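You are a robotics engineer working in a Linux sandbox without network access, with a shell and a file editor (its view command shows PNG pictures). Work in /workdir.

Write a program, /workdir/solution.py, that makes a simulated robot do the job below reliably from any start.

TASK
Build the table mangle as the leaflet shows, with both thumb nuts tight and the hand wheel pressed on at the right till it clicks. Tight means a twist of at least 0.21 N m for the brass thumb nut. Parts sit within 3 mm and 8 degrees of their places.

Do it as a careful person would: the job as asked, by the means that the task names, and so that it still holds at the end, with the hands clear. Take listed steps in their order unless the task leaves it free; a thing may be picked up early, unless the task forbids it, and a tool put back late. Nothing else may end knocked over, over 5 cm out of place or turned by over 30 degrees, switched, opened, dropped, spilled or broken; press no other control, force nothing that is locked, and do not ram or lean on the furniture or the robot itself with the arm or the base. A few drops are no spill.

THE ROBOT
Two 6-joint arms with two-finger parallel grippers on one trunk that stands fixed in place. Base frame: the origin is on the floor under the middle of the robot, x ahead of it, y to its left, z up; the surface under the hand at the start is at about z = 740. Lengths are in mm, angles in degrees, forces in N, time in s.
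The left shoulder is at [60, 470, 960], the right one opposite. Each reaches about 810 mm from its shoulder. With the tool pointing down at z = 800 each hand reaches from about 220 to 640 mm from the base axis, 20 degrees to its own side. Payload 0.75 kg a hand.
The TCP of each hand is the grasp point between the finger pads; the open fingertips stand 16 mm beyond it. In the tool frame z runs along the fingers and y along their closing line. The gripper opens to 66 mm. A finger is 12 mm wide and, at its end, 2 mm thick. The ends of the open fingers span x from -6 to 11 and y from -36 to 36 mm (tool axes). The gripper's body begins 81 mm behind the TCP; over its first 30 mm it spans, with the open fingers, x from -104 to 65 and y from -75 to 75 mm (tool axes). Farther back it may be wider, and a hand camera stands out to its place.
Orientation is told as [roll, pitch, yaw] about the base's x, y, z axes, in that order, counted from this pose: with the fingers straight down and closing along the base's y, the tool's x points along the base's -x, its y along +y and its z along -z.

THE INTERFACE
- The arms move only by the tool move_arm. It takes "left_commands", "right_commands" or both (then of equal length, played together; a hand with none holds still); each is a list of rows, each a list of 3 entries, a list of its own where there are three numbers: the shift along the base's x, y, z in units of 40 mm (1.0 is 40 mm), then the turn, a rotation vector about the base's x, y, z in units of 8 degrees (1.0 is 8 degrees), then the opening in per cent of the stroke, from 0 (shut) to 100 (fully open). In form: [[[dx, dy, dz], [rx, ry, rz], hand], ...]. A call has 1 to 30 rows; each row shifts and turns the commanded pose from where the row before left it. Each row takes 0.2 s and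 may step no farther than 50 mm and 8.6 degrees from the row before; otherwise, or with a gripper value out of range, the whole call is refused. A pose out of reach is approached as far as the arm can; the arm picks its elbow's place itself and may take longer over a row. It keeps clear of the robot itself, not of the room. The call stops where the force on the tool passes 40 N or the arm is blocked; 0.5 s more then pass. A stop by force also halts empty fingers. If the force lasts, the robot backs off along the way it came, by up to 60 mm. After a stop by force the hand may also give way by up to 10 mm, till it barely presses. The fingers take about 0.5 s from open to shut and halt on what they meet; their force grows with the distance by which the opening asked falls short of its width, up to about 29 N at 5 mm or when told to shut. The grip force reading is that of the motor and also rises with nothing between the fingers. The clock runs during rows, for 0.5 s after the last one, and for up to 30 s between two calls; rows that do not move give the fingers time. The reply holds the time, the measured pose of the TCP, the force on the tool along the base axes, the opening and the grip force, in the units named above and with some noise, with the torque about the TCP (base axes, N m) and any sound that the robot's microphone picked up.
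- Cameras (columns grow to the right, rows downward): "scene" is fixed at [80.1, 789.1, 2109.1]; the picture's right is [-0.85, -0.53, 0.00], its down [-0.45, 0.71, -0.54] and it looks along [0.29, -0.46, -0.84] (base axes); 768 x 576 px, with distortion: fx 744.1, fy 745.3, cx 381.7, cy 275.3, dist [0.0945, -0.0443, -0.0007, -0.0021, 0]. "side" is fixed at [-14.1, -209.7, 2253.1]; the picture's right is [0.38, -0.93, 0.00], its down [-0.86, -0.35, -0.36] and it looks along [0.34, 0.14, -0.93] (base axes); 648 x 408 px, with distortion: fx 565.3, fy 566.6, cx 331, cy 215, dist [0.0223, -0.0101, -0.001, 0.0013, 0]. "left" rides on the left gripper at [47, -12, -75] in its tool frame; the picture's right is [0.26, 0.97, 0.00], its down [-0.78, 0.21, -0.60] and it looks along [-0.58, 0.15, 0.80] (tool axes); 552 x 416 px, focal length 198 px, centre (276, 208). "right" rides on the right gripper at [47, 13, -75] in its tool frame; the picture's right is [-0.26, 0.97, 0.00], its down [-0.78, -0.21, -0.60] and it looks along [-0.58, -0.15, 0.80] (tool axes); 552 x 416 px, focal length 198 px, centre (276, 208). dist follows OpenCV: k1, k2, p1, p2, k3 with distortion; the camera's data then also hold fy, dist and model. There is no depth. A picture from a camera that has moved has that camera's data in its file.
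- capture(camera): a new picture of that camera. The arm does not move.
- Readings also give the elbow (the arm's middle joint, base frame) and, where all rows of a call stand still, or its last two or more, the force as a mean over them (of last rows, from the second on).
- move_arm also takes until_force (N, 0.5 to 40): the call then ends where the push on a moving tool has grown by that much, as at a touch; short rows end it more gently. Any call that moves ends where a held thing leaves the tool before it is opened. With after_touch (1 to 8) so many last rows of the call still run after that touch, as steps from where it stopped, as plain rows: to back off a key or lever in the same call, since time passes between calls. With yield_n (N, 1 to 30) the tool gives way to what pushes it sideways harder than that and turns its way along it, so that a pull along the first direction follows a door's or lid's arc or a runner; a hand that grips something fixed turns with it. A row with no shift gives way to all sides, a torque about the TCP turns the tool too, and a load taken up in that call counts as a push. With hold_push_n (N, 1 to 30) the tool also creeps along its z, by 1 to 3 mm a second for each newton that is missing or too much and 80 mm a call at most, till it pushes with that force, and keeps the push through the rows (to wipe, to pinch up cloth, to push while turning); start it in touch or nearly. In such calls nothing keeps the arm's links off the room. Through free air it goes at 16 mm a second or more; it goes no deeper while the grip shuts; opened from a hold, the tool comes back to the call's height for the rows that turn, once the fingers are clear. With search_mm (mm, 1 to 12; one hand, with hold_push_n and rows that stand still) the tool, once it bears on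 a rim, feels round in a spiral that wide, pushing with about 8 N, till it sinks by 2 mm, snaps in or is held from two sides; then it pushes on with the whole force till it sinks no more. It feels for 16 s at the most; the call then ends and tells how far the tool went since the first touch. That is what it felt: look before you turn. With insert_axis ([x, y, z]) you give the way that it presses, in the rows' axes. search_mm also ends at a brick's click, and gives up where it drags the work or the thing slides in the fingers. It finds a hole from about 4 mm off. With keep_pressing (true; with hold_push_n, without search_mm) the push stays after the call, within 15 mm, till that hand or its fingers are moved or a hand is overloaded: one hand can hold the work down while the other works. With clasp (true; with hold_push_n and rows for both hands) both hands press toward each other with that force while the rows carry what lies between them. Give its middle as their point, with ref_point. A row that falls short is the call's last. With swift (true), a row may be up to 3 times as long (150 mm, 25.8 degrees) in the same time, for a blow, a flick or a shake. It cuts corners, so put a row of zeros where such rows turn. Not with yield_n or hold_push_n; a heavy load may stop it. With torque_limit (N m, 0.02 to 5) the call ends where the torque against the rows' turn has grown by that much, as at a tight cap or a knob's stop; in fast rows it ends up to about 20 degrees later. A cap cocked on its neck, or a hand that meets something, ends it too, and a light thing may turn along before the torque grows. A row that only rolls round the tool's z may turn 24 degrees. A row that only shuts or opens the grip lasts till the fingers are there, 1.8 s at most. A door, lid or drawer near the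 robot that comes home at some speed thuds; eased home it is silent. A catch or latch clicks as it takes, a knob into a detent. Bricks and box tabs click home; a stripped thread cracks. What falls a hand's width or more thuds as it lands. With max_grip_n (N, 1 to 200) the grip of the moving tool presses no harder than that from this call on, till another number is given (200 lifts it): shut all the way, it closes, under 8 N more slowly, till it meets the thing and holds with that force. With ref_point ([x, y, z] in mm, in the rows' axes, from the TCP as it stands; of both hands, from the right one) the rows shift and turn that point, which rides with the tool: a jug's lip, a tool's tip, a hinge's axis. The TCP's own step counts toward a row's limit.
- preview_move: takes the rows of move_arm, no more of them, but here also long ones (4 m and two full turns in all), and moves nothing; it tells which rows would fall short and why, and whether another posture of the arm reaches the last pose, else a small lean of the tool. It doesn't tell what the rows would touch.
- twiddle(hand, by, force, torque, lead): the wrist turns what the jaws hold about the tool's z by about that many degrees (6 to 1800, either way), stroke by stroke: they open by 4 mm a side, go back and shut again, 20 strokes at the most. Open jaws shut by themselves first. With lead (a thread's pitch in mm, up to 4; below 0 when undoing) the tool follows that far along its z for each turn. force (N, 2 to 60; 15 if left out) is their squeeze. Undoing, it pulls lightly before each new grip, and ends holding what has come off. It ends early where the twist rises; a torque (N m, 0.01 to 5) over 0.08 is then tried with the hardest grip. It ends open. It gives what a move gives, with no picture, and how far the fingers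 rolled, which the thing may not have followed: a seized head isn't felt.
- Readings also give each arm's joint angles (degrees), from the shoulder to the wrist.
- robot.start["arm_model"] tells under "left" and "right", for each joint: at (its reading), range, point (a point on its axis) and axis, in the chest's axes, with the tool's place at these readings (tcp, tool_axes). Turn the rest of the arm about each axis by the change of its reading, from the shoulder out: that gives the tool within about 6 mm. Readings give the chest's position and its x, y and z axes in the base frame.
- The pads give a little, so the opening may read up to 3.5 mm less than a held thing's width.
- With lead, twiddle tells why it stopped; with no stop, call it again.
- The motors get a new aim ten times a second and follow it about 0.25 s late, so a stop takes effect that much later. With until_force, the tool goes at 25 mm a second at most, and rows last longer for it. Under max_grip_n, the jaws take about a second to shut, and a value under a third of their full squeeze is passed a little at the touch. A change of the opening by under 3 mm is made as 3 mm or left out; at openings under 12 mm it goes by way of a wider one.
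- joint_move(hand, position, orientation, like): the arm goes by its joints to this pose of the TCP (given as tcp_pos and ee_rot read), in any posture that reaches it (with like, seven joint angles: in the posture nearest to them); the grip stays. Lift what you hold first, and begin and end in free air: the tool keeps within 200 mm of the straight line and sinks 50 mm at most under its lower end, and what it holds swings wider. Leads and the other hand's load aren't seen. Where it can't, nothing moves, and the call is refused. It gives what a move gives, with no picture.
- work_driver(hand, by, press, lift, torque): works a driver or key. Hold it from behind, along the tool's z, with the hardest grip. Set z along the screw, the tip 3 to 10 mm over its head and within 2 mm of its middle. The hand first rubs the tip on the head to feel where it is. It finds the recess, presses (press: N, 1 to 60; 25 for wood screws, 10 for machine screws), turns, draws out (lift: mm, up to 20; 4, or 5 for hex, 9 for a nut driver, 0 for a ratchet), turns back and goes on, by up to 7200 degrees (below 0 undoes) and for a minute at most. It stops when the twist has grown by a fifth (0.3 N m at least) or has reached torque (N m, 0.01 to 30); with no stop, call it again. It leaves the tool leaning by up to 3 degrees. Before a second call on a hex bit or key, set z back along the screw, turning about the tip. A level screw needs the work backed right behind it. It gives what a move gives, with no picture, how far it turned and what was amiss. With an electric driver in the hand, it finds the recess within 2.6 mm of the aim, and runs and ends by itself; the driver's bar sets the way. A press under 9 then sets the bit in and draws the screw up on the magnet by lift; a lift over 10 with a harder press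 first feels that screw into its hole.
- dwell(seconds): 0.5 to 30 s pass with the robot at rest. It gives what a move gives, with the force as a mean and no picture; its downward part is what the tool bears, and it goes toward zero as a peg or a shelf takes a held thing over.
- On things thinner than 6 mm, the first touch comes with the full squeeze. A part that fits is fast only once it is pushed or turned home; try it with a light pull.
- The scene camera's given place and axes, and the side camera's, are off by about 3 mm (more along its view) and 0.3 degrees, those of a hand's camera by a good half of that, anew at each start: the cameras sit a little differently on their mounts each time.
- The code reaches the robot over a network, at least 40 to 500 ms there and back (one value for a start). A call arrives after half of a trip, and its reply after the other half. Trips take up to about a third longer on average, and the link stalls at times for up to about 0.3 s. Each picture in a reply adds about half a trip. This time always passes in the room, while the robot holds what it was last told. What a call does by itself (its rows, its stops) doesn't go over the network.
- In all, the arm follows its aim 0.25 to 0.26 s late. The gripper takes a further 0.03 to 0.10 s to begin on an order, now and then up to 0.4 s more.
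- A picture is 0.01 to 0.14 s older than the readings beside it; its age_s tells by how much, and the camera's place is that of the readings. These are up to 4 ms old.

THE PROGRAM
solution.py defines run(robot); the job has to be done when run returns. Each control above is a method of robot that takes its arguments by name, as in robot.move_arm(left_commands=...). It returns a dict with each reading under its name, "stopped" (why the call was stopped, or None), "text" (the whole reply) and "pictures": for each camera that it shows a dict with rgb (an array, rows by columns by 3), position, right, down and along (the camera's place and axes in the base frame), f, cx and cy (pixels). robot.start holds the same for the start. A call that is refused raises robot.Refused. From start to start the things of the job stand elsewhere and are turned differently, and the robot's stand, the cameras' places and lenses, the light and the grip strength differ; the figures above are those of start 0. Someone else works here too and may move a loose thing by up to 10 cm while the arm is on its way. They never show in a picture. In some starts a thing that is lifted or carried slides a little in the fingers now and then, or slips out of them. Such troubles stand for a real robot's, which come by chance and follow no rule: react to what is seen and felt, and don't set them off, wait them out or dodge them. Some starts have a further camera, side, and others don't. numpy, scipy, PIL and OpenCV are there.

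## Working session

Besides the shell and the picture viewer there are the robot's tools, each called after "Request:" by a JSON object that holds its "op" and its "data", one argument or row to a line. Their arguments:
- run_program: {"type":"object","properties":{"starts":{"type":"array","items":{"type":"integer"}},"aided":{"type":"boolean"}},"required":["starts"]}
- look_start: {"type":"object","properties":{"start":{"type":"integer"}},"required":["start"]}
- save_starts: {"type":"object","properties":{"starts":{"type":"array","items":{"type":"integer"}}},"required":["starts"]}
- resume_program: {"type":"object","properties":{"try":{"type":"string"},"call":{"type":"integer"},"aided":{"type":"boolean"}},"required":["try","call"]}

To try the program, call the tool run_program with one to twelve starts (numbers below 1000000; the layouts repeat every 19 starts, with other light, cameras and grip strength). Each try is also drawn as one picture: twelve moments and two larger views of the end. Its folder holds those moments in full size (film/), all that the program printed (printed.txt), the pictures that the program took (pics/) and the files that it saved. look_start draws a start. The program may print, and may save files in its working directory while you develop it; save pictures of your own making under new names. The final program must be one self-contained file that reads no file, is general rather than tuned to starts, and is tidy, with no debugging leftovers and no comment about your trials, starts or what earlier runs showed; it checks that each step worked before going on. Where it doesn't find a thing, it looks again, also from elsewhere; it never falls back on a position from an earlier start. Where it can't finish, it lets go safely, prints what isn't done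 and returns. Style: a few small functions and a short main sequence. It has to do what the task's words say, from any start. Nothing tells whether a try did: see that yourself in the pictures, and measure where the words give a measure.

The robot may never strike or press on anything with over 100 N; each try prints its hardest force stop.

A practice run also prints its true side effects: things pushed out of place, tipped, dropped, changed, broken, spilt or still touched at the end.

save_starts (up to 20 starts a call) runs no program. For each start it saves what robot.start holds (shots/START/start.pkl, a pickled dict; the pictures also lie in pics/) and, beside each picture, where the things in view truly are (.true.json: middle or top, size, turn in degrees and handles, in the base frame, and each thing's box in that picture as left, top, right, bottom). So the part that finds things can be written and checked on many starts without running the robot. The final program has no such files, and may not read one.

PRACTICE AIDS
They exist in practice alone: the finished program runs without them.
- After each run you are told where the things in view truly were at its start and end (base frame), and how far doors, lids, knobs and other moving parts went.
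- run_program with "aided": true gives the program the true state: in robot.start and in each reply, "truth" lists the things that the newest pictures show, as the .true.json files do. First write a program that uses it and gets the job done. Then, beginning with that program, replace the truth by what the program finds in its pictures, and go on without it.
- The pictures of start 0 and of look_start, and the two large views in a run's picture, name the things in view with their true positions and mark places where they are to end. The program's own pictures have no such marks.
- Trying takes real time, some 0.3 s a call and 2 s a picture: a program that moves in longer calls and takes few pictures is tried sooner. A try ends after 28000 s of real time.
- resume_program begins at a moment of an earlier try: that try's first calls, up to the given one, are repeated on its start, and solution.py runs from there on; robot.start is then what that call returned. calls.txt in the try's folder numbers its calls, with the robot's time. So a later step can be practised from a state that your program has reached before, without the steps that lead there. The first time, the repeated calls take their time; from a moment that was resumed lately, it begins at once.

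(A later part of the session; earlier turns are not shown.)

```bash
cd /workdir; cat > w/lib.py <<'E'
import cv2, numpy as np, json, pickle, glob
def crop(path,x0,y0,x1,y1,s=4,out='w/c.png'):
    im=cv2.imread(path)[y0:y1,x0:x1]
    im=cv2.resize(im,None,fx=s,fy=s,interpolation=cv2.INTER_CUBIC)
    cv2.imwrite(out,im); return im
E
python3 -c "
import sys; sys.path.insert(0,'w')
from lib import *
crop('shots/2/pics/000_scene.png',500,140,768,530,4)
crop('shots/2/pics/000_scene.png',280,120,540,440,5,'w/c2.png')
"
```

```text
(no output)
```

View /workdir/w/c.png

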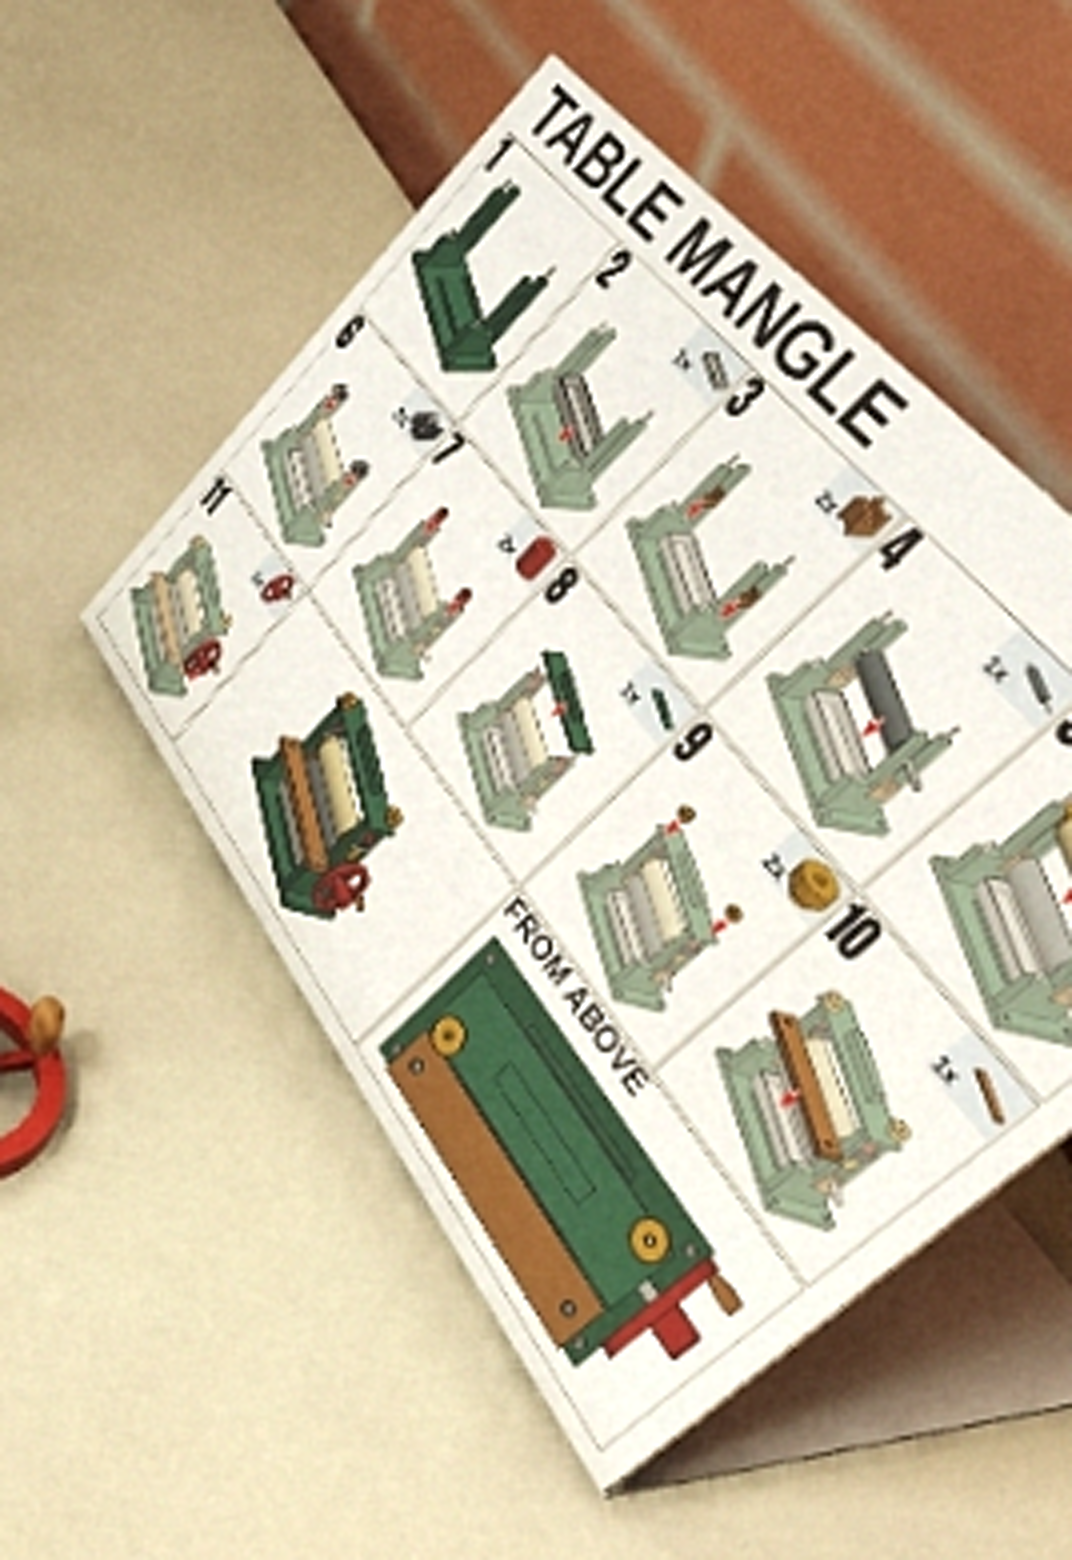

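View /workdir/w/c2.png

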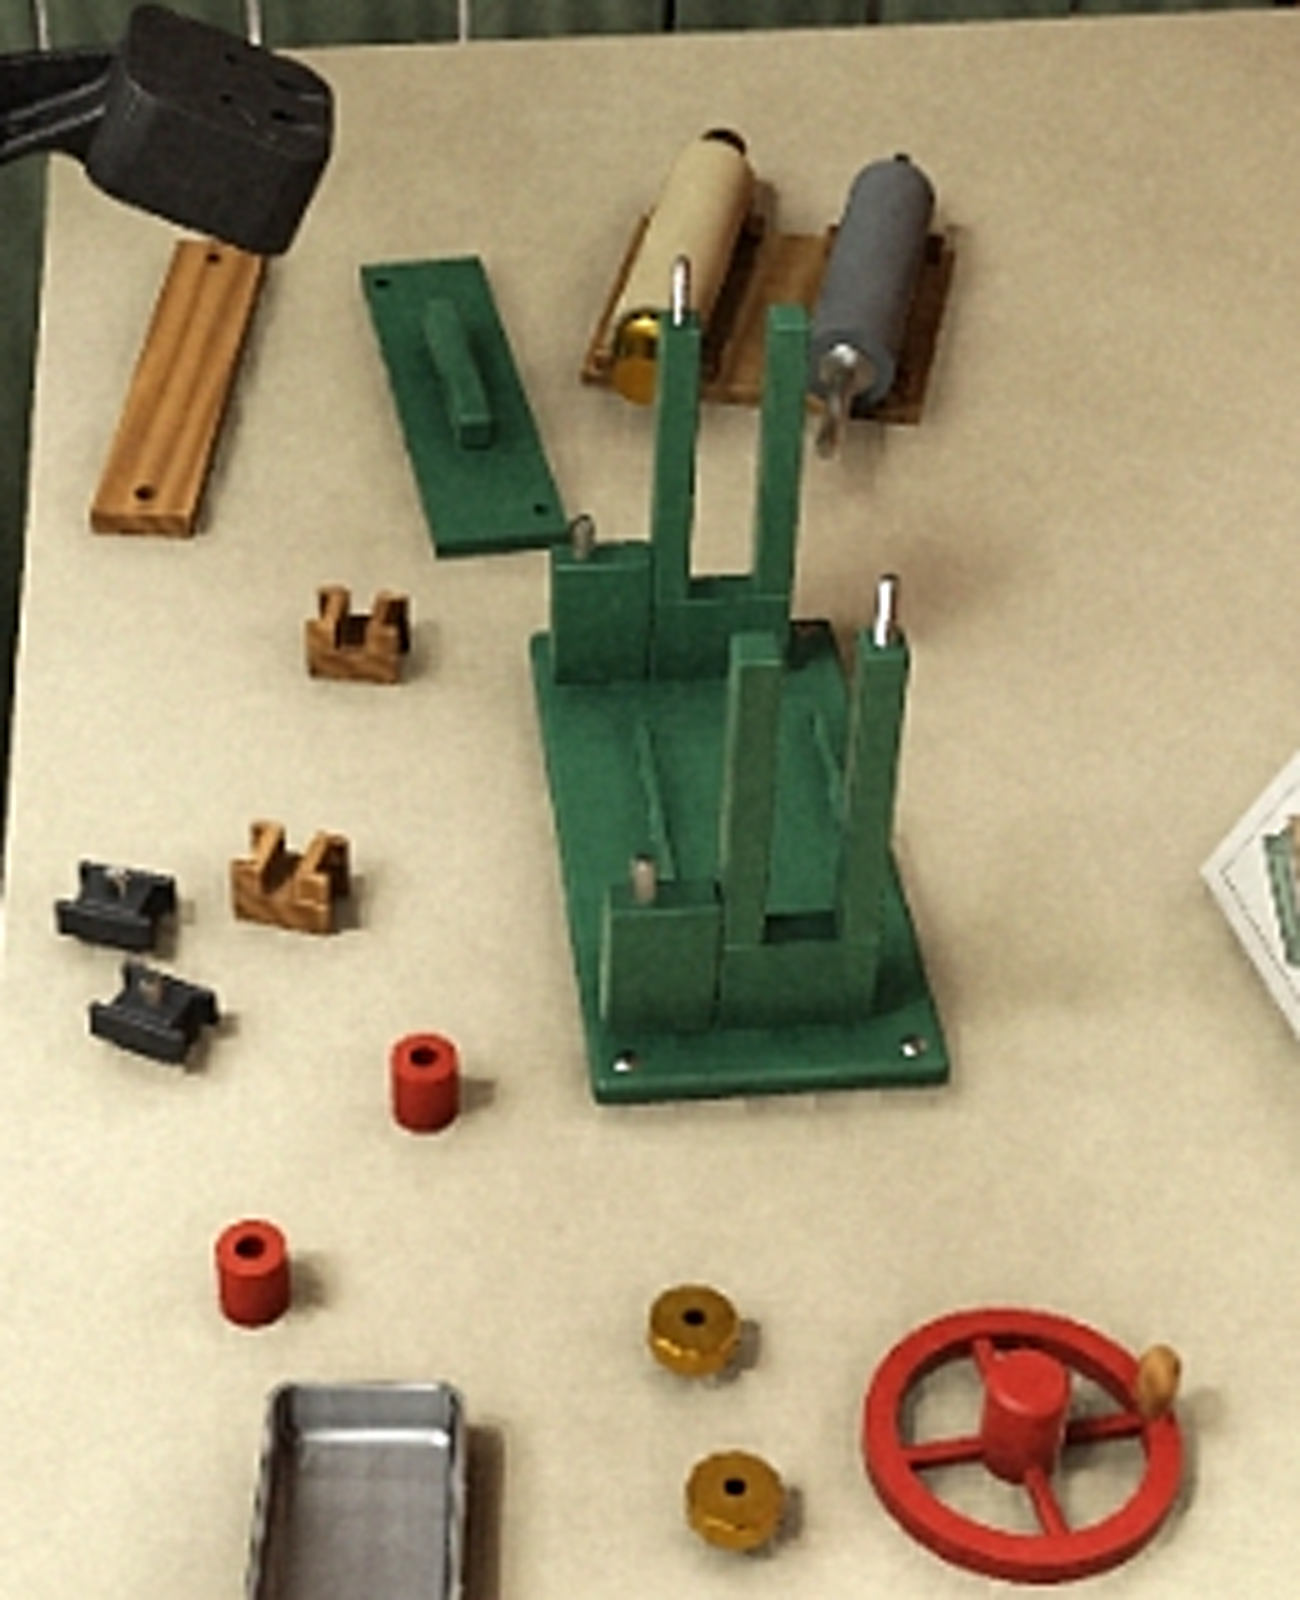

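View /workdir/runs/002_start2/pics/000_scene.png

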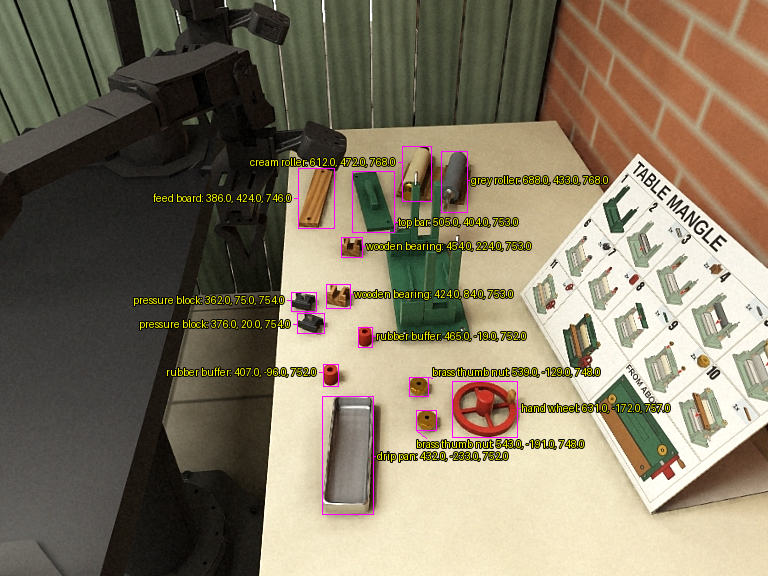

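```bash
cd /workdir; cat > solution.py <<'E'
import numpy as np, time, pickle
from scipy.spatial.transform import Rotation as Rot
R0=np.diag([-1.,1,-1])
def pose(r,h):
    return np.array(r[h+'_tcp_pos']), Rot.from_euler('xyz',r[h+'_ee_rot'],degrees=True).as_matrix()@R0
def show(r,h,tag=''):
    print(tag,r['t'],r[h+'_tcp_pos'],r[h+'_ee_rot'],r[h+'_ft_force'],r[h+'_wrist_torque'],r[h+'_grip_width'],r[h+'_joint angles'],r['stopped'],list(r.get('pictures',{})))
def run(robot):
    r=robot.start
    show(r,'left')
    print(r.get('truth'))
    t=time.time()
    r=robot.move_arm(left_commands=[[[0,0,0],[0,0,0],100]]); show(r,'left','zero'); print(time.time()-t); print(r['text']); print(r.keys())
    for i in range(3):
        r=robot.move_arm(left_commands=[[[0,0,0],[0,0,0],100]]); show(r,'left','zero')
    for d in ([1,0,0],[1,0,0],[0,1,0],[0,1,0],[0,0,-1],[0,0,-1],[0,0,1],[0,-1,0],[-1,0,0]):
        r=robot.move_arm(left_commands=[[d,[0,0,0],100]]); show(r,'left',str(d))
        r=robot.dwell(seconds=0.5); show(r,'left','   dwell')
    for d in [[.025,0,0]]*8+[[-.025,0,0]]*8+[[0,0.025,0]]*8+[[0,-0.025,0]]*8+[[0,0,0.025]]*8+[[0,0,-0.025]]*8:
        r=robot.move_arm(left_commands=[[d,[0,0,0],100]]); show(r,'left',str(d))
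    for d in ([1,0,0],[0,1,0],[0,0,1],[-1,0,0],[0,-1,0],[0,0,-1]):
        r=robot.move_arm(left_commands=[[[0,0,0],d,100]]); show(r,'left','rot'+str(d))
    t=time.time()
    r=robot.capture(camera='left'); print(time.time()-t); print(r['text']); print(r.keys())
    r=robot.preview_move(left_commands=[[[10,0,0],[0,0,0],100],[[5,0,0],[0,0,0],100]]); print(r)
    for g in (80,50,20,0,100):
        r=robot.move_arm(left_commands=[[[0,0,0],[0,0,0],g]]); show(r,'left','g'+str(g)); print(r['left_grip_force'])
        r=robot.capture(camera='left');show(r,'left')
E
```

```text
(no output)
```

Request:
{"op": "run_program", "data": {
  "starts": [2],
  "aided": true
}}

```text
start 2: the program crashed; ended at 66 s after 80 calls; force stops 0; side effects: none; picture: runs/003_start2/film.png
truly, at the start (base frame, mm): drip pan middle [432.0, -233.0, 752.0], turned -96.0 degrees; wooden bearing middle [454.0, 224.0, 753.0], turned -104.0 degrees; pressure block middle [362.0, 75.0, 754.0], turned -111.0 degrees; rubber buffer middle [465.0, -19.0, 752.0], turned -100.0 degrees; wooden bearing middle [424.0, 84.0, 753.0], turned -110.0 degrees; pressure block middle [376.0, 20.0, 754.0], turned -120.0 degrees; rubber buffer middle [407.0, -96.0, 752.0], turned -81.0 degrees; grey roller middle [688.0, 433.0, 768.0], turned 163.0 degrees; cream roller middle [612.0, 472.0, 768.0], turned -17.0 degrees; top bar middle [505.0, 404.0, 753.0], turned -85.0 degrees; feed board middle [386.0, 424.0, 746.0], turned -99.0 degrees; brass thumb nut middle [539.0, -129.0, 748.0], turned -105.0 degrees; brass thumb nut middle [543.0, -191.0, 748.0], turned -85.0 degrees; hand wheel middle [631.0, -172.0, 757.0], turned -84.0 degrees
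truly, at the end (base frame, mm): drip pan middle [432.0, -233.0, 752.0], turned -96.0 degrees; wooden bearing middle [454.0, 224.0, 753.0], turned -104.0 degrees; pressure block middle [362.0, 75.0, 754.0], turned -111.0 degrees; rubber buffer middle [465.0, -19.0, 752.0], turned -100.0 degrees; wooden bearing middle [424.0, 84.0, 753.0], turned -110.0 degrees; pressure block middle [376.0, 20.0, 754.0], turned -120.0 degrees; rubber buffer middle [407.0, -96.0, 752.0], turned -81.0 degrees; grey roller middle [688.0, 433.0, 768.0], turned 163.0 degrees; cream roller middle [612.0, 472.0, 768.0], turned -17.0 degrees; top bar middle [505.0, 404.0, 753.0], turned -85.0 degrees; feed board middle [386.0, 424.0, 746.0], turned -99.0 degrees; brass thumb nut middle [539.0, -129.0, 748.0], turned -105.0 degrees; brass thumb nut middle [543.0, -191.0, 748.0], turned -85.0 degrees; hand wheel middle [631.0, -172.0, 757.0], turned -84.0 degrees
e block', 'centre': [362.0, 75.0, 754.0], 'size': [25.0, 36.0, 29.0], 'yaw': -111.0, 'tilt': 0, 'foot_top_z': [740.0, 769.0]}, {'name': 'rubber buffer', 'centre': [465.0, -19.0, 752.0], 'size': [22.0, 22.0, 24.0], 'yaw': -100.0, 'tilt': 0, 'foot_top_z': [740.0, 764.0]}, {'name': 'wooden bearing', 'centre': [424.0, 84.0, 753.0], 'size': [25.0, 36.0, 27.0], 'yaw': -110.0, 'tilt': 0, 'foot_top_z': [740.0, 767.0]}, {'name': 'pressure block', 'centre': [376.0, 20.0, 754.0], 'size': [25.0, 36.0, 29.0], 'yaw': -120.0, 'tilt': 0, 'foot_top_z': [740.0, 769.0]}, {'name': 'rubber buffer', 'centre': [407.0, -96.0, 752.0], 'size': [22.0, 22.0, 24.0], 'yaw': -81.0, 'tilt': 0, 'foot_top_z': [740.0, 764.0]}, {'name': 'grey roller', 'centre': [688.0, 433.0, 768.0], 'size': [40.0, 40.0, 252.0], 'yaw': 163.0, 'tilt': 90, 'foot_top_z': [747.0, 788.0]}, {'name':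 'cream roller', 'centre': [612.0, 472.0, 768.0], 'size': [40.0, 40.0, 206.0], 'yaw': -17.0, 'tilt': 90, 'foot_top_z': [747.0, 788.0]}, {'name': 'top bar', 'centre': [505.0, 404.0, 753.0], 'size': [224.0, 56.0, 26.0], 'yaw': -85.0, 'tilt': 0, 'foot_top_z': [740.0, 766.0]}, {'name': 'feed board', 'centre': [386.0, 424.0, 746.0], 'size': [220.0, 42.0, 12.0], 'yaw': -99.0, 'tilt': 0, 'foot_top_z': [740.0, 752.0]}, {'name': 'brass thumb nut', 'centre': [539.0, -129.0, 748.0], 'size': [28.0, 28.0, 17.0], 'yaw': -105.0, 'tilt': 0, 'foot_top_z': [740.0, 757.0]}, {'name': 'brass thumb nut', 'centre': [543.0, -191.0, 748.0], 'size': [28.0, 28.0, 17.0], 'yaw': -85.0, 'tilt': 0, 'foot_top_z': [740.0, 757.0]}, {'name': 'hand wheel', 'centre': [631.0, -172.0, 757.0], 'size': [92.0, 92.0, 34.0], 'yaw': -84.0, 'tilt': 0, 'foot_top_z': [740.0, 774.0]}], 'pictures': {}}
g80 66.1 [313.3, 136.4, 1049.3] [0.3, 2.0, -1.2] [1.1, -1.4, -0.4] [-0.06, -0.07, -0.03] 52.9 [52.1, 12.8, 0.0, 75.4, 1.4, 93.4, 50.9] None []
0.1
Traceback (most recent call last):
  File "solution.py", line 28, in run
    r=robot.capture(camera='left');show(r,'left')
                                   ~~~~^^^^^^^^^^
  File "solution.py", line 7, in show
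    print(tag,r['t'],r[h+'_tcp_pos'],r[h+'_ee_rot'],r[h+'_ft_force'],r[h+'_wrist_torque'],r[h+'_grip_width'],r[h+'_joint angles'],r['stopped'],list(r.get('pictures',{})))
              ~^^^^^
KeyError: 't'
```

```bash
cd /workdir; ls -R runs/003_start2 | head -40; cut -c1-330 runs/003_start2/printed.txt; head -5 runs/003_start2/calls.txt
```

```text
runs/003_start2:
calls.txt
film
film.png
pics
printed.txt
solution.py

runs/003_start2/film:
00_0s.png
01_5s.png
02_11s.png
03_17s.png
04_22s.png
05_28s.png
06_39s.png
07_45s.png
08_51s.png
09_56s.png
10_62s.png
11_66s.png

runs/003_start2/pics:
000_left.json
000_left.png
000_right.json
000_right.png
000_scene.json
000_scene.png
000_side.json
000_side.png
088_left.json
088_left.png
091_left.json
091_left.png
 0.0 [272.7, 96.3, 1093.8] [0.9, 0.4, -0.1] [-0.1, 0.4, -0.1] [-0.02, 0.02, 0.02] 66.0 [60.4, 15.9, 0.0, 62.3, -0.1, 102.8, 60.2] None ['scene', 'right', 'left', 'side']
[{'name': 'drip pan', 'centre': [432.0, -233.0, 752.0], 'size': [168.0, 58.0, 24.0], 'yaw': -96.0, 'tilt': 0, 'foot_top_z': [740.0, 764.0]}, {'name': 'wooden bearing', 'centre': [454.0, 224.0, 753.0], 'size': [25.0, 36.0, 27.0], 'yaw': -104.0, 'tilt': 0, 'foot_top_z': [740.0, 767.0]}, {'name': 'pressure block', 'centre': [362.0,
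zero 0.8 [272.5, 96.4, 1093.8] [0.9, 0.4, -0.1] [-0.1, 0.9, -0.2] [-0.03, -0.04, 0.04] 66.0 [60.4, 15.9, 0.0, 62.3, 0.0, 102.8, 60.2] None []
0.3247976303100586
t: 0.8
left_tcp_pos: [272.5, 96.4, 1093.8]
left_ee_rot: [0.9, 0.4, -0.1]
left_ft_force: [-0.1, 0.9, -0.2]
left_mean force: [-0.69, 1.19, -1.15]
left_wrist_torque: [-0.03, -0.04, 0.04]
left_grip_width: 66.0
left_grip_force: 0.1
left_joint angles: [60.4, 15.9, 0.0, 62.3, 0.0, 102.8, 60.2]
left_elbow: [129.0, 349.0, 1231.9]
right_tcp_pos: [329.4, -125.2, 1039.7]
right_ee_rot: [-0.6, 0.6, 0.3]
right_ft_force: [0.0, -0.1, 1.3]
right_mean force: [0.66, 0.43, 0.18]
right_wrist_torque: [0.0, -0.03, 0.02]
right_grip_width: 66.0
right_grip_force: 0.1
right_joint angles: [52.0, 16.2, 0.0, 72.3, 0.1, 92.4, 51.6]
right_elbow: [147.1, -358.9, 1231.9]
left joints allow a turn about the tool's z of: [230.0, -110.0]
chest position: [-0.1, 0.1, 960.1]
chest axes: [[1.0, 0.0, 0.0], [0.0, 1.0, 0.0], [0.0, 0.0, 1.0]]
dict_keys(['stopped', 'text', 't', 'left_tcp_pos', 'left_ee_rot', 'left_ft_force', 'left_mean force', 'left_wrist_torque', 'left_grip_width', 'left_grip_force', 'left_joint angles', 'left_elbow', 'right_tcp_pos', 'right_ee_rot', 'right_ft_force', 'right_mean force', 'right_wrist_torque', 'right_grip_width', 'right_grip_force', '
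zero 1.6 [272.5, 96.4, 1093.8] [0.9, 0.4, -0.1] [-0.8, 2.0, -1.4] [-0.02, -0.06, 0.04] 66.0 [60.4, 15.9, 0.0, 62.3, 0.0, 102.8, 60.2] None []
zero 2.4 [272.5, 96.4, 1093.8] [0.9, 0.4, -0.1] [-1.5, 1.7, -1.4] [-0.05, -0.09, -0.02] 66.0 [60.4, 15.9, 0.0, 62.3, 0.0, 102.8, 60.2] None []
zero 3.2 [272.5, 96.4, 1093.8] [0.9, 0.4, -0.1] [-0.3, 1.4, -0.9] [-0.05, -0.06, 0.01] 66.0 [60.4, 15.9, 0.0, 62.3, 0.0, 102.8, 60.2] None []
[1, 0, 0] 4.0 [311.8, 98.2, 1094.2] [0.8, 0.5, 0.2] [-0.5, 3.3, -3.1] [-0.03, 0.0, 0.0] 66.0 [55.9, 20.7, 0.0, 54.9, 0.0, 105.3, 56.0] None []
   dwell 5.2 [312.5, 97.6, 1093.8] [0.8, 0.5, 0.1] [-2.7, 3.4, -1.9] [-0.08, -0.06, 0.01] 66.0 [55.9, 20.9, 0.0, 54.7, 0.0, 105.4, 55.9] None []
[1, 0, 0] 6.0 [352.2, 99.2, 1094.2] [0.8, 0.6, 0.3] [-1.3, 3.4, -3.5] [-0.02, 0.03, 0.01] 66.0 [51.7, 27.5, 0.0, 43.9, 0.0, 109.6, 52.0] None []
   dwell 7.1 [352.7, 98.7, 1094.9] [0.7, 0.6, 0.2] [-2.9, 4.2, -3.5] [-0.04, -0.05, 0.0] 66.0 [51.7, 27.6, 0.0, 43.6, 0.0, 109.7, 51.9] None []
[0, 1, 0] 7.9 [354.3, 134.7, 1089.3] [1.2, 1.1, 0.1] [2.1, -2.8, 2.0] [-0.01, 0.05, 0.0] 66.0 [48.7, 20.2, 0.0, 56.6, 0.1, 104.8, 48.8] None []
   dwell 9.0 [354.0, 135.0, 1088.1] [1.3, 1.2, 0.1] [2.9, -3.5, 2.5] [0.06, 0.04, -0.01] 66.0 [48.7, 20.1, 0.0, 57.1, 0.1, 104.6, 48.7] None []
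[0, 1, 0] 9.8 [354.4, 174.4, 1090.5] [1.1, 1.1, 0.1] [2.9, -2.3, 1.7] [0.03, 0.05, 0.02] 66.0 [45.1, 13.4, 0.0, 66.6, 0.1, 101.6, 45.1] None []
   dwell 10.9 [353.8, 175.4, 1089.9] [1.1, 1.2, 0.0] [2.8, -3.9, 1.1] [0.02, 0.03, 0.01] 66.0 [45.1, 13.2, 0.0, 67.0, 0.1, 101.5, 45.0] None []
[0, 0, -1] 11.8 [353.3, 175.7, 1049.4] [1.2, 1.3, 0.0] [3.6, -3.2, 0.9] [0.01, 0.04, 0.02] 66.0 [45.1, 12.2, 0.0, 76.1, 0.1, 93.4, 45.0] None []
   dwell 12.9 [353.2, 175.8, 1049.0] [1.1, 1.2, 0.0] [2.5, -2.5, 1.6] [0.01, 0.06, 0.0] 66.0 [45.1, 12.1, 0.0, 76.4, 0.1, 93.2, 45.0] None []
[0, 0, -1] 13.7 [352.3, 177.5, 1012.3] [0.9, 1.0, 0.0] [1.9, -1.2, 0.3] [0.06, 0.03, -0.01] 66.0 [45.0, 11.8, 0.0, 83.8, 0.1, 85.7, 45.0] None []
   dwell 14.8 [351.8, 177.6, 1010.8] [1.0, 1.0, 0.0] [1.8, -2.6, 1.0] [0.03, 0.03, 0.01] 66.0 [45.0, 11.8, 0.0, 84.1, 0.1, 85.5, 45.0] None []
[0, 0, 1] 15.6 [351.2, 178.1, 1043.2] [1.5, 1.6, 0.0] [-0.2, 0.3, -2.2] [-0.04, -0.01, 0.03] 66.0 [45.1, 11.8, 0.0, 77.9, 0.1, 92.4, 45.0] None []
   dwell 16.7 [351.1, 178.1, 1044.1] [1.5, 1.6, 0.0] [0.0, -0.2, -2.2] [-0.04, -0.05, -0.02] 66.0 [45.1, 11.8, 0.0, 77.7, 0.1, 92.6, 45.0] None []
[0, -1, 0] 17.5 [350.3, 140.7, 1052.9] [0.7, 0.6, -0.4] [-2.7, 2.9, -0.6] [0.02, -0.07, 0.01] 66.0 [48.6, 16.7, 0.0, 69.0, 0.1, 95.2, 48.2] None []
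   dwell 18.6 [350.6, 140.3, 1053.7] [0.7, 0.6, -0.2] [-3.5, 2.4, -1.2] [-0.03, -0.07, 0.02] 66.0 [48.6, 16.8, 0.0, 68.7, 0.1, 95.4, 48.3] None []
[-1, 0, 0] 19.5 [314.6, 135.4, 1049.2] [1.2, 1.0, -0.4] [1.6, -3.2, 1.1] [0.02, -0.01, -0.01] 66.0 [52.7, 13.2, 0.0, 74.9, 0.1, 93.6, 52.3] None []
   dwell 20.6 [314.4, 135.4, 1048.5] [1.3, 1.0, -0.3] [2.3, -2.6, 0.8] [0.05, 0.06, 0.01] 66.0 [52.7, 13.1, 0.0, 75.0, 0.1, 93.5, 52.3] None []
[0.025, 0, 0] 21.5 [314.4, 135.4, 1048.5] [1.3, 1.0, -0.3] [2.1, -2.1, 1.1] [0.07, 0.03, 0.02] 66.0 [52.7, 13.1, 0.0, 75.0, 0.1, 93.5, 52.3] None []
[0.025, 0, 0] 22.3 [314.4, 135.4, 1048.6] [1.3, 1.0, -0.3] [1.8, -2.0, 0.0] [0.0, 0.02, -0.01] 66.0 [52.7, 13.1, 0.0, 75.0, 0.1, 93.5, 52.3] None []
[0.025, 0, 0] 23.1 [314.5, 135.4, 1048.6] [1.3, 1.0, -0.3] [0.6, -0.7, 0.1] [0.03, 0.01, 0.02] 66.0 [52.7, 13.1, 0.0, 75.0, 0.1, 93.5, 52.3] None []
[0.025, 0, 0] 24.0 [315.9, 136.5, 1048.6] [1.3, 1.0, -0.1] [-0.3, -0.5, -0.4] [-0.07, -0.04, 0.02] 66.0 [52.5, 13.1, 0.0, 75.0, 0.1, 93.5, 52.3] None []
[0.025, 0, 0] 24.8 [315.6, 136.4, 1049.2] [1.3, 1.0, -0.2] [-0.6, 1.5, -1.2] [-0.03, -0.05, 0.05] 66.0 [52.5, 13.1, 0.0, 74.9, 0.1, 93.6, 52.3] None []
[0.025, 0, 0] 25.6 [316.5, 136.6, 1050.1] [1.2, 0.9, -0.2] [-1.1, 1.3, -1.0] [-0.02, -0.03, -0.01] 66.0 [52.4, 13.1, 0.0, 74.7, 0.1, 93.7, 52.2] None []
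[0.025, 0, 0] 26.4 [317.5, 137.0, 1050.4] [1.1, 0.9, -0.2] [-1.9, 1.7, -1.8] [-0.05, -0.02, 0.02] 66.0 [52.3, 13.1, 0.0, 74.6, 0.1, 93.7, 52.0] None []
[0.025, 0, 0] 27.2 [318.5, 137.4, 1051.3] [1.1, 0.9, -0.1] [-1.0, 0.6, -1.6] [-0.06, -0.03, -0.04] 66.0 [52.1, 13.1, 0.0, 74.5, 0.1, 93.8, 51.9] None []
[-0.025, 0, 0] 28.0 [318.5, 137.4, 1051.3] [1.1, 0.9, -0.1] [-0.9, 1.7, -1.6] [-0.01, -0.06, 0.01] 66.0 [52.1, 13.1, 0.0, 74.5, 0.1, 93.8, 51.9] None []
[-0.025, 0, 0] 28.8 [318.5, 137.4, 1051.3] [1.1, 0.9, -0.1] [-0.1, 1.1, -0.5] [-0.03, 0.0, -0.01] 66.0 [52.1, 13.1, 0.0, 74.5, 0.1, 93.7, 51.9] None []
[-0.025, 0, 0] 29.6 [318.5, 137.5, 1051.3] [1.1, 0.9, -0.1] [1.4, 0.1, -0.7] [0.05, -0.01, 0.02] 66.0 [52.1, 13.1, 0.0, 74.5, 0.1, 93.7, 51.9] None []
[-0.025, 0, 0] 30.5 [317.9, 137.0, 1051.2] [1.1, 0.9, -0.1] [0.7, -1.5, 1.1] [0.06, 0.02, 0.01] 66.0 [52.2, 13.1, 0.0, 74.5, 0.1, 93.7, 52.0] None []
[-0.025, 0, 0] 31.3 [317.9, 137.0, 1051.2] [1.1, 0.9, -0.1] [1.9, -3.4, 1.5] [0.05, 0.01, -0.01] 66.0 [52.2, 13.1, 0.0, 74.5, 0.1, 93.7, 52.0] None []
[-0.025, 0, 0] 32.1 [316.7, 137.0, 1050.1] [1.2, 0.9, -0.1] [3.2, -2.7, 0.6] [0.09, 0.03, -0.01] 66.0 [52.3, 13.1, 0.0, 74.7, 0.1, 93.7, 52.1] None []
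[-0.025, 0, 0] 32.9 [315.9, 136.6, 1049.0] [1.3, 1.0, -0.1] [1.6, -3.0, 1.0] [0.06, -0.01, 0.01] 66.0 [52.5, 13.1, 0.0, 74.9, 0.1, 93.6, 52.3] None []
[-0.025, 0, 0] 33.7 [315.2, 136.2, 1048.7] [1.3, 1.0, -0.1] [2.1, -3.5, 0.3] [0.01, 0.03, -0.03] 66.0 [52.6, 13.1, 0.0, 75.0, 0.1, 93.5, 52.4] None []
[0, 0.025, 0] 34.5 [314.4, 136.7, 1049.1] [1.3, 1.0, -0.1] [2.5, -3.7, 1.0] [0.02, 0.01, -0.04] 66.0 [52.6, 12.9, 0.0, 75.3, 0.1, 93.4, 52.5] None []
[0, 0.025, 0] 35.3 [313.8, 137.4, 1049.1] [1.3, 1.0, -0.1] [2.3, -3.1, 0.8] [0.06, 0.0, 0.01] 66.0 [52.6, 12.7, 0.0, 75.5, 0.1, 93.4, 52.5] None []
[0, 0.025, 0] 36.2 [313.6, 137.7, 1049.2] [1.3, 1.0, -0.1] [1.3, -4.2, 0.4] [0.05, -0.01, -0.02] 66.0 [52.6, 12.6, 0.0, 75.6, 0.1, 93.4, 52.5] None []
[0, 0.025, 0] 37.0 [312.9, 138.8, 1049.5] [1.3, 1.0, -0.2] [2.6, -3.6, 1.8] [0.06, 0.03, 0.01] 66.0 [52.6, 12.4, 0.0, 76.0, 0.1, 93.3, 52.4] None []
[0, 0.025, 0] 37.8 [312.9, 139.7, 1049.4] [1.3, 1.0, -0.2] [1.8, -3.0, 1.9] [0.05, 0.02, -0.01] 66.0 [52.5, 12.3, 0.0, 76.1, 0.1, 93.3, 52.3] None []
[0, 0.025, 0] 38.6 [312.3, 140.3, 1049.6] [1.3, 1.0, -0.2] [2.1, -3.4, 1.5] [0.05, 0.02, 0.0] 66.0 [52.5, 12.1, 0.0, 76.4, 0.1, 93.2, 52.3] None []
[0, 0.025, 0] 39.4 [312.9, 141.2, 1049.7] [1.3, 1.0, -0.2] [2.2, -2.9, 1.0] [0.07, 0.02, 0.02] 66.0 [52.4, 12.0, 0.0, 76.5, 0.1, 93.2, 52.2] None []
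[0, 0.025, 0] 40.2 [313.0, 142.1, 1049.6] [1.3, 1.0, -0.2] [2.6, -3.5, 1.0] [0.04, 0.04, -0.01] 66.0 [52.3, 11.9, 0.0, 76.6, 0.1, 93.2, 52.1] None []
[0, -0.025, 0] 41.0 [313.0, 142.1, 1049.6] [1.3, 1.0, -0.2] [3.0, -2.3, -0.3] [0.01, 0.03, 0.02] 66.0 [52.3, 11.9, 0.0, 76.6, 0.1, 93.2, 52.1] None []
[0, -0.025, 0] 41.9 [313.0, 142.1, 1049.6] [1.3, 1.0, -0.2] [1.6, -1.4, 1.3] [0.02, 0.0, -0.01] 66.0 [52.3, 11.9, 0.0, 76.6, 0.1, 93.2, 52.1] None []
[0, -0.025, 0] 42.7 [313.0, 142.1, 1049.6] [1.3, 1.0, -0.2] [1.2, -1.0, 0.0] [0.01, -0.02, -0.01] 66.0 [52.3, 11.9, 0.0, 76.5, 0.1, 93.2, 52.1] None []
[0, -0.025, 0] 43.5 [313.0, 142.1, 1049.6] [1.3, 1.0, -0.2] [0.7, 0.5, -0.8] [-0.02, 0.0, 0.0] 66.0 [52.3, 11.9, 0.0, 76.5, 0.1, 93.2, 52.1] None []
[0, -0.025, 0] 44.3 [312.6, 141.4, 1049.5] [1.3, 1.0, -0.1] [0.0, 0.8, -1.3] [-0.04, -0.05, -0.02] 66.0 [52.4, 11.9, 0.0, 76.5, 0.1, 93.2, 52.2] None []
[0, -0.025, 0] 45.1 [312.5, 140.6, 1050.4] [1.2, 0.9, -0.1] [-0.8, 1.2, -1.5] [-0.04, -0.05, 0.01] 66.0 [52.5, 11.9, 0.0, 76.4, 0.1, 93.2, 52.3] None []
[0, -0.025, 0] 45.9 [312.7, 139.9, 1052.2] [1.0, 0.8, -0.1] [-1.9, 1.4, -1.2] [-0.04, -0.04, -0.02] 66.0 [52.5, 11.9, 0.0, 76.0, 0.1, 93.3, 52.3] None []
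[0, -0.025, 0] 46.7 [312.2, 139.5, 1052.4] [0.9, 0.7, -0.1] [-0.6, 1.2, -1.6] [-0.01, -0.05, 0.02] 66.0 [52.6, 11.9, 0.0, 76.0, 0.1, 93.3, 52.4] None []
[0, 0, 0.025] 47.5 [312.1, 139.1, 1053.7] [0.9, 0.7, -0.1] [-2.3, 0.7, -1.8] [-0.04, -0.06, 0.03] 66.0 [52.7, 11.9, 0.0, 75.7, 0.1, 93.5, 52.5] None []
[0, 0, 0.025] 48.4 [312.2, 138.9, 1055.3] [0.8, 0.7, -0.1] [-1.9, 2.4, -1.9] [-0.02, -0.06, -0.01] 66.0 [52.7, 11.9, 0.0, 75.5, 0.1, 93.7, 52.5] None []
[0, 0, 0.025] 49.2 [312.2, 138.8, 1056.3] [0.8, 0.7, -0.1] [-1.3, 1.7, -1.2] [-0.01, -0.04, -0.03] 66.0 [52.7, 11.9, 0.0, 75.3, 0.1, 93.9, 52.5] None []
[0, 0, 0.025] 50.0 [312.0, 139.1, 1057.5] [0.8, 0.7, -0.1] [-2.2, 1.8, -1.1] [-0.02, -0.07, -0.02] 66.0 [52.7, 11.9, 0.0, 75.0, 0.1, 94.1, 52.5] None []
[0, 0, 0.025] 50.8 [311.8, 139.0, 1058.6] [0.8, 0.7, -0.1] [-1.7, 1.9, -1.5] [0.0, -0.03, 0.03] 66.0 [52.7, 11.9, 0.0, 74.8, 0.1, 94.4, 52.5] None []
[0, 0, 0.025] 51.6 [311.8, 139.0, 1058.8] [0.8, 0.7, -0.1] [-1.1, 2.9, -1.8] [-0.05, -0.02, -0.01] 66.0 [52.7, 11.9, 0.0, 74.8, 0.1, 94.4, 52.5] None []
[0, 0, 0.025] 52.4 [311.9, 139.0, 1060.5] [0.8, 0.6, -0.1] [-1.6, 2.6, -1.4] [-0.03, -0.03, 0.01] 66.0 [52.7, 11.9, 0.0, 74.5, 0.1, 94.7, 52.5] None []
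[0, 0, 0.025] 53.2 [311.8, 139.0, 1061.7] [0.8, 0.6, -0.1] [-2.5, 2.4, -1.5] [0.01, -0.02, 0.02] 66.0 [52.7, 11.9, 0.0, 74.2, 0.1, 94.9, 52.5] None []
[0, 0, -0.025] 54.0 [311.8, 139.0, 1061.8] [0.8, 0.6, -0.1] [-1.6, 1.7, -1.8] [0.04, 0.0, 0.0] 66.0 [52.7, 11.9, 0.0, 74.2, 0.1, 94.9, 52.5] None []
[0, 0, -0.025] 54.9 [311.8, 139.0, 1061.8] [0.8, 0.6, -0.1] [-0.5, 1.5, -1.0] [0.04, 0.06, 0.0] 66.0 [52.7, 11.9, 0.0, 74.2, 0.1, 94.9, 52.5] None []
[0, 0, -0.025] 55.7 [312.2, 138.5, 1061.8] [0.6, 0.5, -0.1] [-0.2, 0.7, 0.5] [0.07, 0.0, 0.04] 66.0 [52.7, 11.9, 0.0, 74.2, 0.1, 94.7, 52.5] None []
[0, 0, -0.025] 56.5 [312.7, 138.1, 1061.7] [0.5, 0.4, -0.1] [-0.3, 0.3, 0.6] [0.03, 0.01, 0.0] 66.0 [52.7, 11.9, 0.0, 74.2, 0.1, 94.6, 52.5] None []
[0, 0, -0.025] 57.3 [313.0, 137.5, 1060.9] [0.4, 0.3, -0.1] [1.1, -1.8, 1.6] [0.05, 0.01, 0.01] 66.0 [52.7, 11.9, 0.0, 74.4, 0.1, 94.2, 52.5] None []
[0, 0, -0.025] 58.1 [313.0, 137.4, 1060.5] [0.4, 0.3, -0.1] [0.6, -1.1, 1.0] [0.07, 0.0, -0.03] 66.0 [52.7, 11.9, 0.0, 74.5, 0.1, 94.1, 52.5] None []
[0, 0, -0.025] 58.9 [313.2, 137.3, 1060.0] [0.3, 0.2, -0.1] [0.1, -0.7, 0.9] [0.05, 0.03, 0.02] 66.0 [52.7, 11.9, 0.0, 74.5, 0.1, 93.9, 52.5] None []
[0, 0, -0.025] 59.7 [313.2, 137.5, 1058.5] [0.4, 0.3, -0.1] [0.9, -1.1, 0.9] [0.07, 0.02, 0.04] 66.0 [52.7, 11.9, 0.0, 74.8, 0.1, 93.8, 52.5] None []
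rot[1, 0, 0] 60.5 [310.5, 137.7, 1054.9] [8.4, 0.6, -0.2] [-2.1, 2.5, -2.0] [-0.01, -0.01, -0.02] 66.0 [55.1, 16.4, 0.0, 69.4, -4.4, 101.4, 54.2] None []
rot[0, 1, 0] 61.4 [312.3, 138.9, 1055.6] [8.8, 8.0, -0.1] [-2.4, 2.7, -2.1] [-0.02, 0.0, 0.02] 66.0 [52.3, 20.0, 0.0, 64.3, 0.9, 107.5, 51.7] None []
rot[0, 0, 1] 62.2 [311.1, 138.0, 1055.7] [9.0, 8.2, 7.5] [-0.9, 1.1, -0.1] [0.03, 0.03, -0.03] 66.0 [51.8, 20.1, 0.0, 64.2, 2.5, 107.6, 59.1] None []
rot[-1, 0, 0] 63.0 [314.3, 135.4, 1049.5] [1.8, 9.4, 7.3] [3.3, -2.7, 0.5] [0.04, 0.01, 0.01] 66.0 [49.5, 16.7, 0.0, 70.2, 7.0, 99.8, 57.3] None []
rot[0, -1, 0] 63.8 [312.9, 135.1, 1050.4] [0.2, 2.2, 6.4] [0.8, -3.1, 1.3] [0.03, -0.01, -0.05] 66.0 [52.1, 12.8, 0.0, 75.2, 1.8, 93.4, 58.5] None []
rot[0, 0, -1] 64.8 [313.7, 135.9, 1049.2] [0.2, 1.9, -1.2] [2.4, -2.3, 1.5] [0.0, 0.0, 0.02] 66.0 [52.1, 12.8, 0.0, 75.4, 1.4, 93.2, 50.9] None []
0.4079108238220215
taken
dict_keys(['stopped', 'text', 'taken', 'truth', 'pictures'])
{'stopped': None, 'text': 'left hand would fall short: row 1, 2 (row 1: the arm is stretched; short by 245.0 mm and 0.0 degrees; no clear posture reaches the last pose from here)', 'left hand would fall short': 'row 1, 2 (row 1: the arm is stretched; short by 245.0 mm and 0.0 degrees; no clear posture reaches the last pose from 
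g80 66.1 [313.3, 136.4, 1049.3] [0.3, 2.0, -1.2] [1.1, -1.4, -0.4] [-0.06, -0.07, -0.03] 52.9 [52.1, 12.8, 0.0, 75.4, 1.4, 93.4, 50.9] None []
0.1
Traceback (most recent call last):
  File "solution.py", line 28, in run
    r=robot.capture(camera='left');show(r,'left')
                                   ~~~~^^^^^^^^^^
  File "solution.py", line 7, in show
    print(tag,r['t'],r[h+'_tcp_pos'],r[h+'_ee_rot'],r[h+'_ft_force'],r[h+'_wrist_torque'],r[h+'_grip_width'],r[h+'_joint angles'],r['stopped'],list(r.get('pictures',{})))
              ~^^^^^
KeyError: 't'
1 0.8 s move_arm
2 1.6 s move_arm
3 2.4 s move_arm
4 3.2 s move_arm
5 4.0 s move_arm
```

```bash
cd /workdir; cat >> w/lib.py <<'E'
def cam_load(png):
    c=json.load(open(png[:-4]+'.json')); c['rgb']=cv2.imread(png)[:,:,::-1]; return c
def camRK(c):
    R=np.array([c['right'],c['down'],c['along']]); u,_,v=np.linalg.svd(R); R=u@v
    K=np.array([[c['f'],0,c['cx']],[0,c.get('fy',c['f']),c['cy']],[0,0,1.]])
    return R,np.array(c['position']),K,np.array(c.get('dist',[0,0,0,0,0]),float)
def proj(c,P):
    R,p,K,d=camRK(c)
    return cv2.projectPoints((np.atleast_2d(P)-p)@R.T,np.zeros(3),np.zeros(3),K,d)[0][:,0]
def ray(c,uv):
    R,p,K,d=camRK(c)
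    n=cv2.undistortPoints(np.array(uv,float).reshape(-1,1,2),K,d)[:,0]
    return p,np.c_[n,np.ones(len(n))]@R
def onplane(c,uv,z=740):
    p,d=ray(c,uv); return p+d*((z-p[2])/d[:,2:3])
E
python3 -c "
import sys; sys.path.insert(0,'w')
from lib import *
np.set_printoptions(precision=1,suppress=True)
c=cam_load('shots/2/pics/000_scene.png')
print(onplane(c,[(520,294),(652,513)]))
print(onplane(c,[(280+597/5,120+1103/5),(280+947/5,120+1080/5),(280+533/5,120+650/5),(280+830/5,120+640/5)]))
for z in (900,950,1000): print(onplane(c,[(638,154)],z))
for z in (860,880,900,920): print(onplane(c,[(280+682/5,120+322/5),(280+885/5,120+645/5)],z))
"
```

```text
[[ 758.3   76.1  740. ]
 [ 813.6 -347.9  740. ]]
[[526.5 -21.7 740. ]
 [645.6 -21.1 740. ]
 [528.3 228.4 740. ]
 [647.4 224.5 740. ]]
[[1014.4  276.6  900. ]]
[[964.4 189.7 950. ]]
[[ 914.3  102.8 1000. ]]
[[589.7 274.  860. ]
 [630.7  65.2 860. ]]
[[584.7 241.5 880. ]
 [624.4  39.6 880. ]]
[[579.7 209.1 900. ]
 [618.1  13.9 900. ]]
[[574.7 176.7 920. ]
 [611.7 -11.8 920. ]]
```

View /workdir/runs/003_start2/pics/088_left.png

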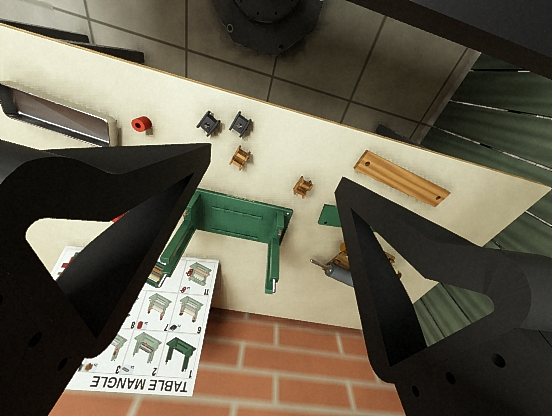

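```bash
cd /workdir; cat > dev0.py <<'E'
import numpy as np, time, pickle, cv2, os
from scipy.spatial.transform import Rotation as Rot
np.set_printoptions(precision=1,suppress=True,linewidth=200)
R0=np.diag([-1.,1,-1])
def rpy(r,p,y): return Rot.from_euler('xyz',[r,p,y],degrees=True).as_matrix()@R0
def pose(r,h):
    return np.array(r[h+'_tcp_pos']), rpy(*r[h+'_ee_rot'])
class Arm:
    def __init__(s,robot,h):
        s.robot,s.h=robot,h; s.r=robot.start; s.p,s.R=pose(s.r,h); s.g=100; s.log=[]
    def go(s,p=None,R=None,g=None,step=40,**kw):
        p=s.p if p is None else np.array(p,float); R=s.R if R is None else R; g=s.g if g is None else g
        rv=Rot.from_matrix(R@s.R.T).as_rotvec(degrees=True); d=p-s.p
        n=int(max(1,np.ceil(np.linalg.norm(d)/step),np.ceil(np.linalg.norm(rv)/8)))
        rows=[[list(map(float,d/n/40)),list(map(float,rv/n/8)),g]]*n
        while rows:
            s.r=s.robot.move_arm(**{s.h+'_commands':rows[:30]},**kw); rows=rows[30:]
            if s.r['stopped']: print('STOP',s.r['stopped']); break
        s.p,s.R,s.g=p,R,g
        return s.r
    def show(s,tag=''):
        r,h=s.r,s.h
        print(tag,h,r['t'],'cmd',s.p,'got',r[h+'_tcp_pos'],r[h+'_ee_rot'],'F',r[h+'_ft_force'],r[h+'_grip_width'],r[h+'_joint angles'])
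    def snap(s,tag,fixed=()):
        s.r=s.robot.dwell(seconds=0.5)
        pic=s.robot.capture(camera=s.h)['pictures'][s.h]
        o={'pic':pic,'r':{k:v for k,v in s.r.items() if k!='truth'},'hand':s.h,'cmd':(s.p,s.R)}
        for f in fixed: o[f]=s.robot.capture(camera=f)['pictures'][f]
        pickle.dump(o,open(f'{tag}.pkl','wb'))
        s.show(tag)
E
cat > solution.py <<'E'
import sys; sys.path.insert(0,'/workdir')
from dev0 import *
def run(robot):
    print(os.getcwd())
    L,R=Arm(robot,'left'),Arm(robot,'right')
    L.go([330,300,1090])
    k=0
    for y,x,z in [(20,715,965),(-60,725,965),(-150,735,965),(-240,745,965),(-240,715,890),(-150,700,890),(-70,690,890)]:
        R.go([x-40,y,z+10],rpy(0,-27,7)) if k==0 else None
        R.go([x,y,z],rpy(0,-27,7)); R.snap(f'leaf{k}'); k+=1
    R.go([560,-200,1000],rpy(0,0,0))
    k=0
    for p,o in [([560,-100,940],(0,0,60)),([590,-110,880],(20,0,90)),([590,-120,820],(35,0,90)),([590,-20,960],(0,0,90)),([590,20,950],(0,0,0)),([500,20,900],(0,-10,0)),([480,20,840],(0,-20,0)),([480,20,950],(0,0,0)),([480,-150,900],(0,0,0)),([540,-160,820],(0,0,0)),([630,-170,840],(0,0,0)),([430,-230,860],(0,0,0)),([400,-90,820],(0,0,0)),([370,30,815],(0,0,0))]:
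        R.go(p,rpy(*o)); R.snap(f'fr{k}',('scene','side')); k+=1
    R.go([350,-250,1050],rpy(0,0,0))
    k=0
    for p,o in [([450,100,1000],(0,0,0)),([587,100,1000],(0,0,0)),([587,190,950],(0,0,0)),([587,230,950],(0,0,-90)),([590,310,880],(-20,0,-90)),([590,320,850],(-35,0,-90)),([500,300,950],(0,0,0)),([490,190,900],(0,-10,0)),([480,190,840],(0,-20,0)),([480,100,840],(0,-20,0)),([424,84,810],(0,0,0)),([450,224,810],(0,0,0)),([450,224,810],(0,0,-90)),([500,400,860],(0,0,0)),([386,424,860],(0,0,0)),([640,450,880],(0,0,0)),([640,360,860],(0,0,0))]:
        L.go(p,rpy(*o)); L.snap(f'fl{k}',('scene','side')); k+=1
E
```

```text
(no output)
```

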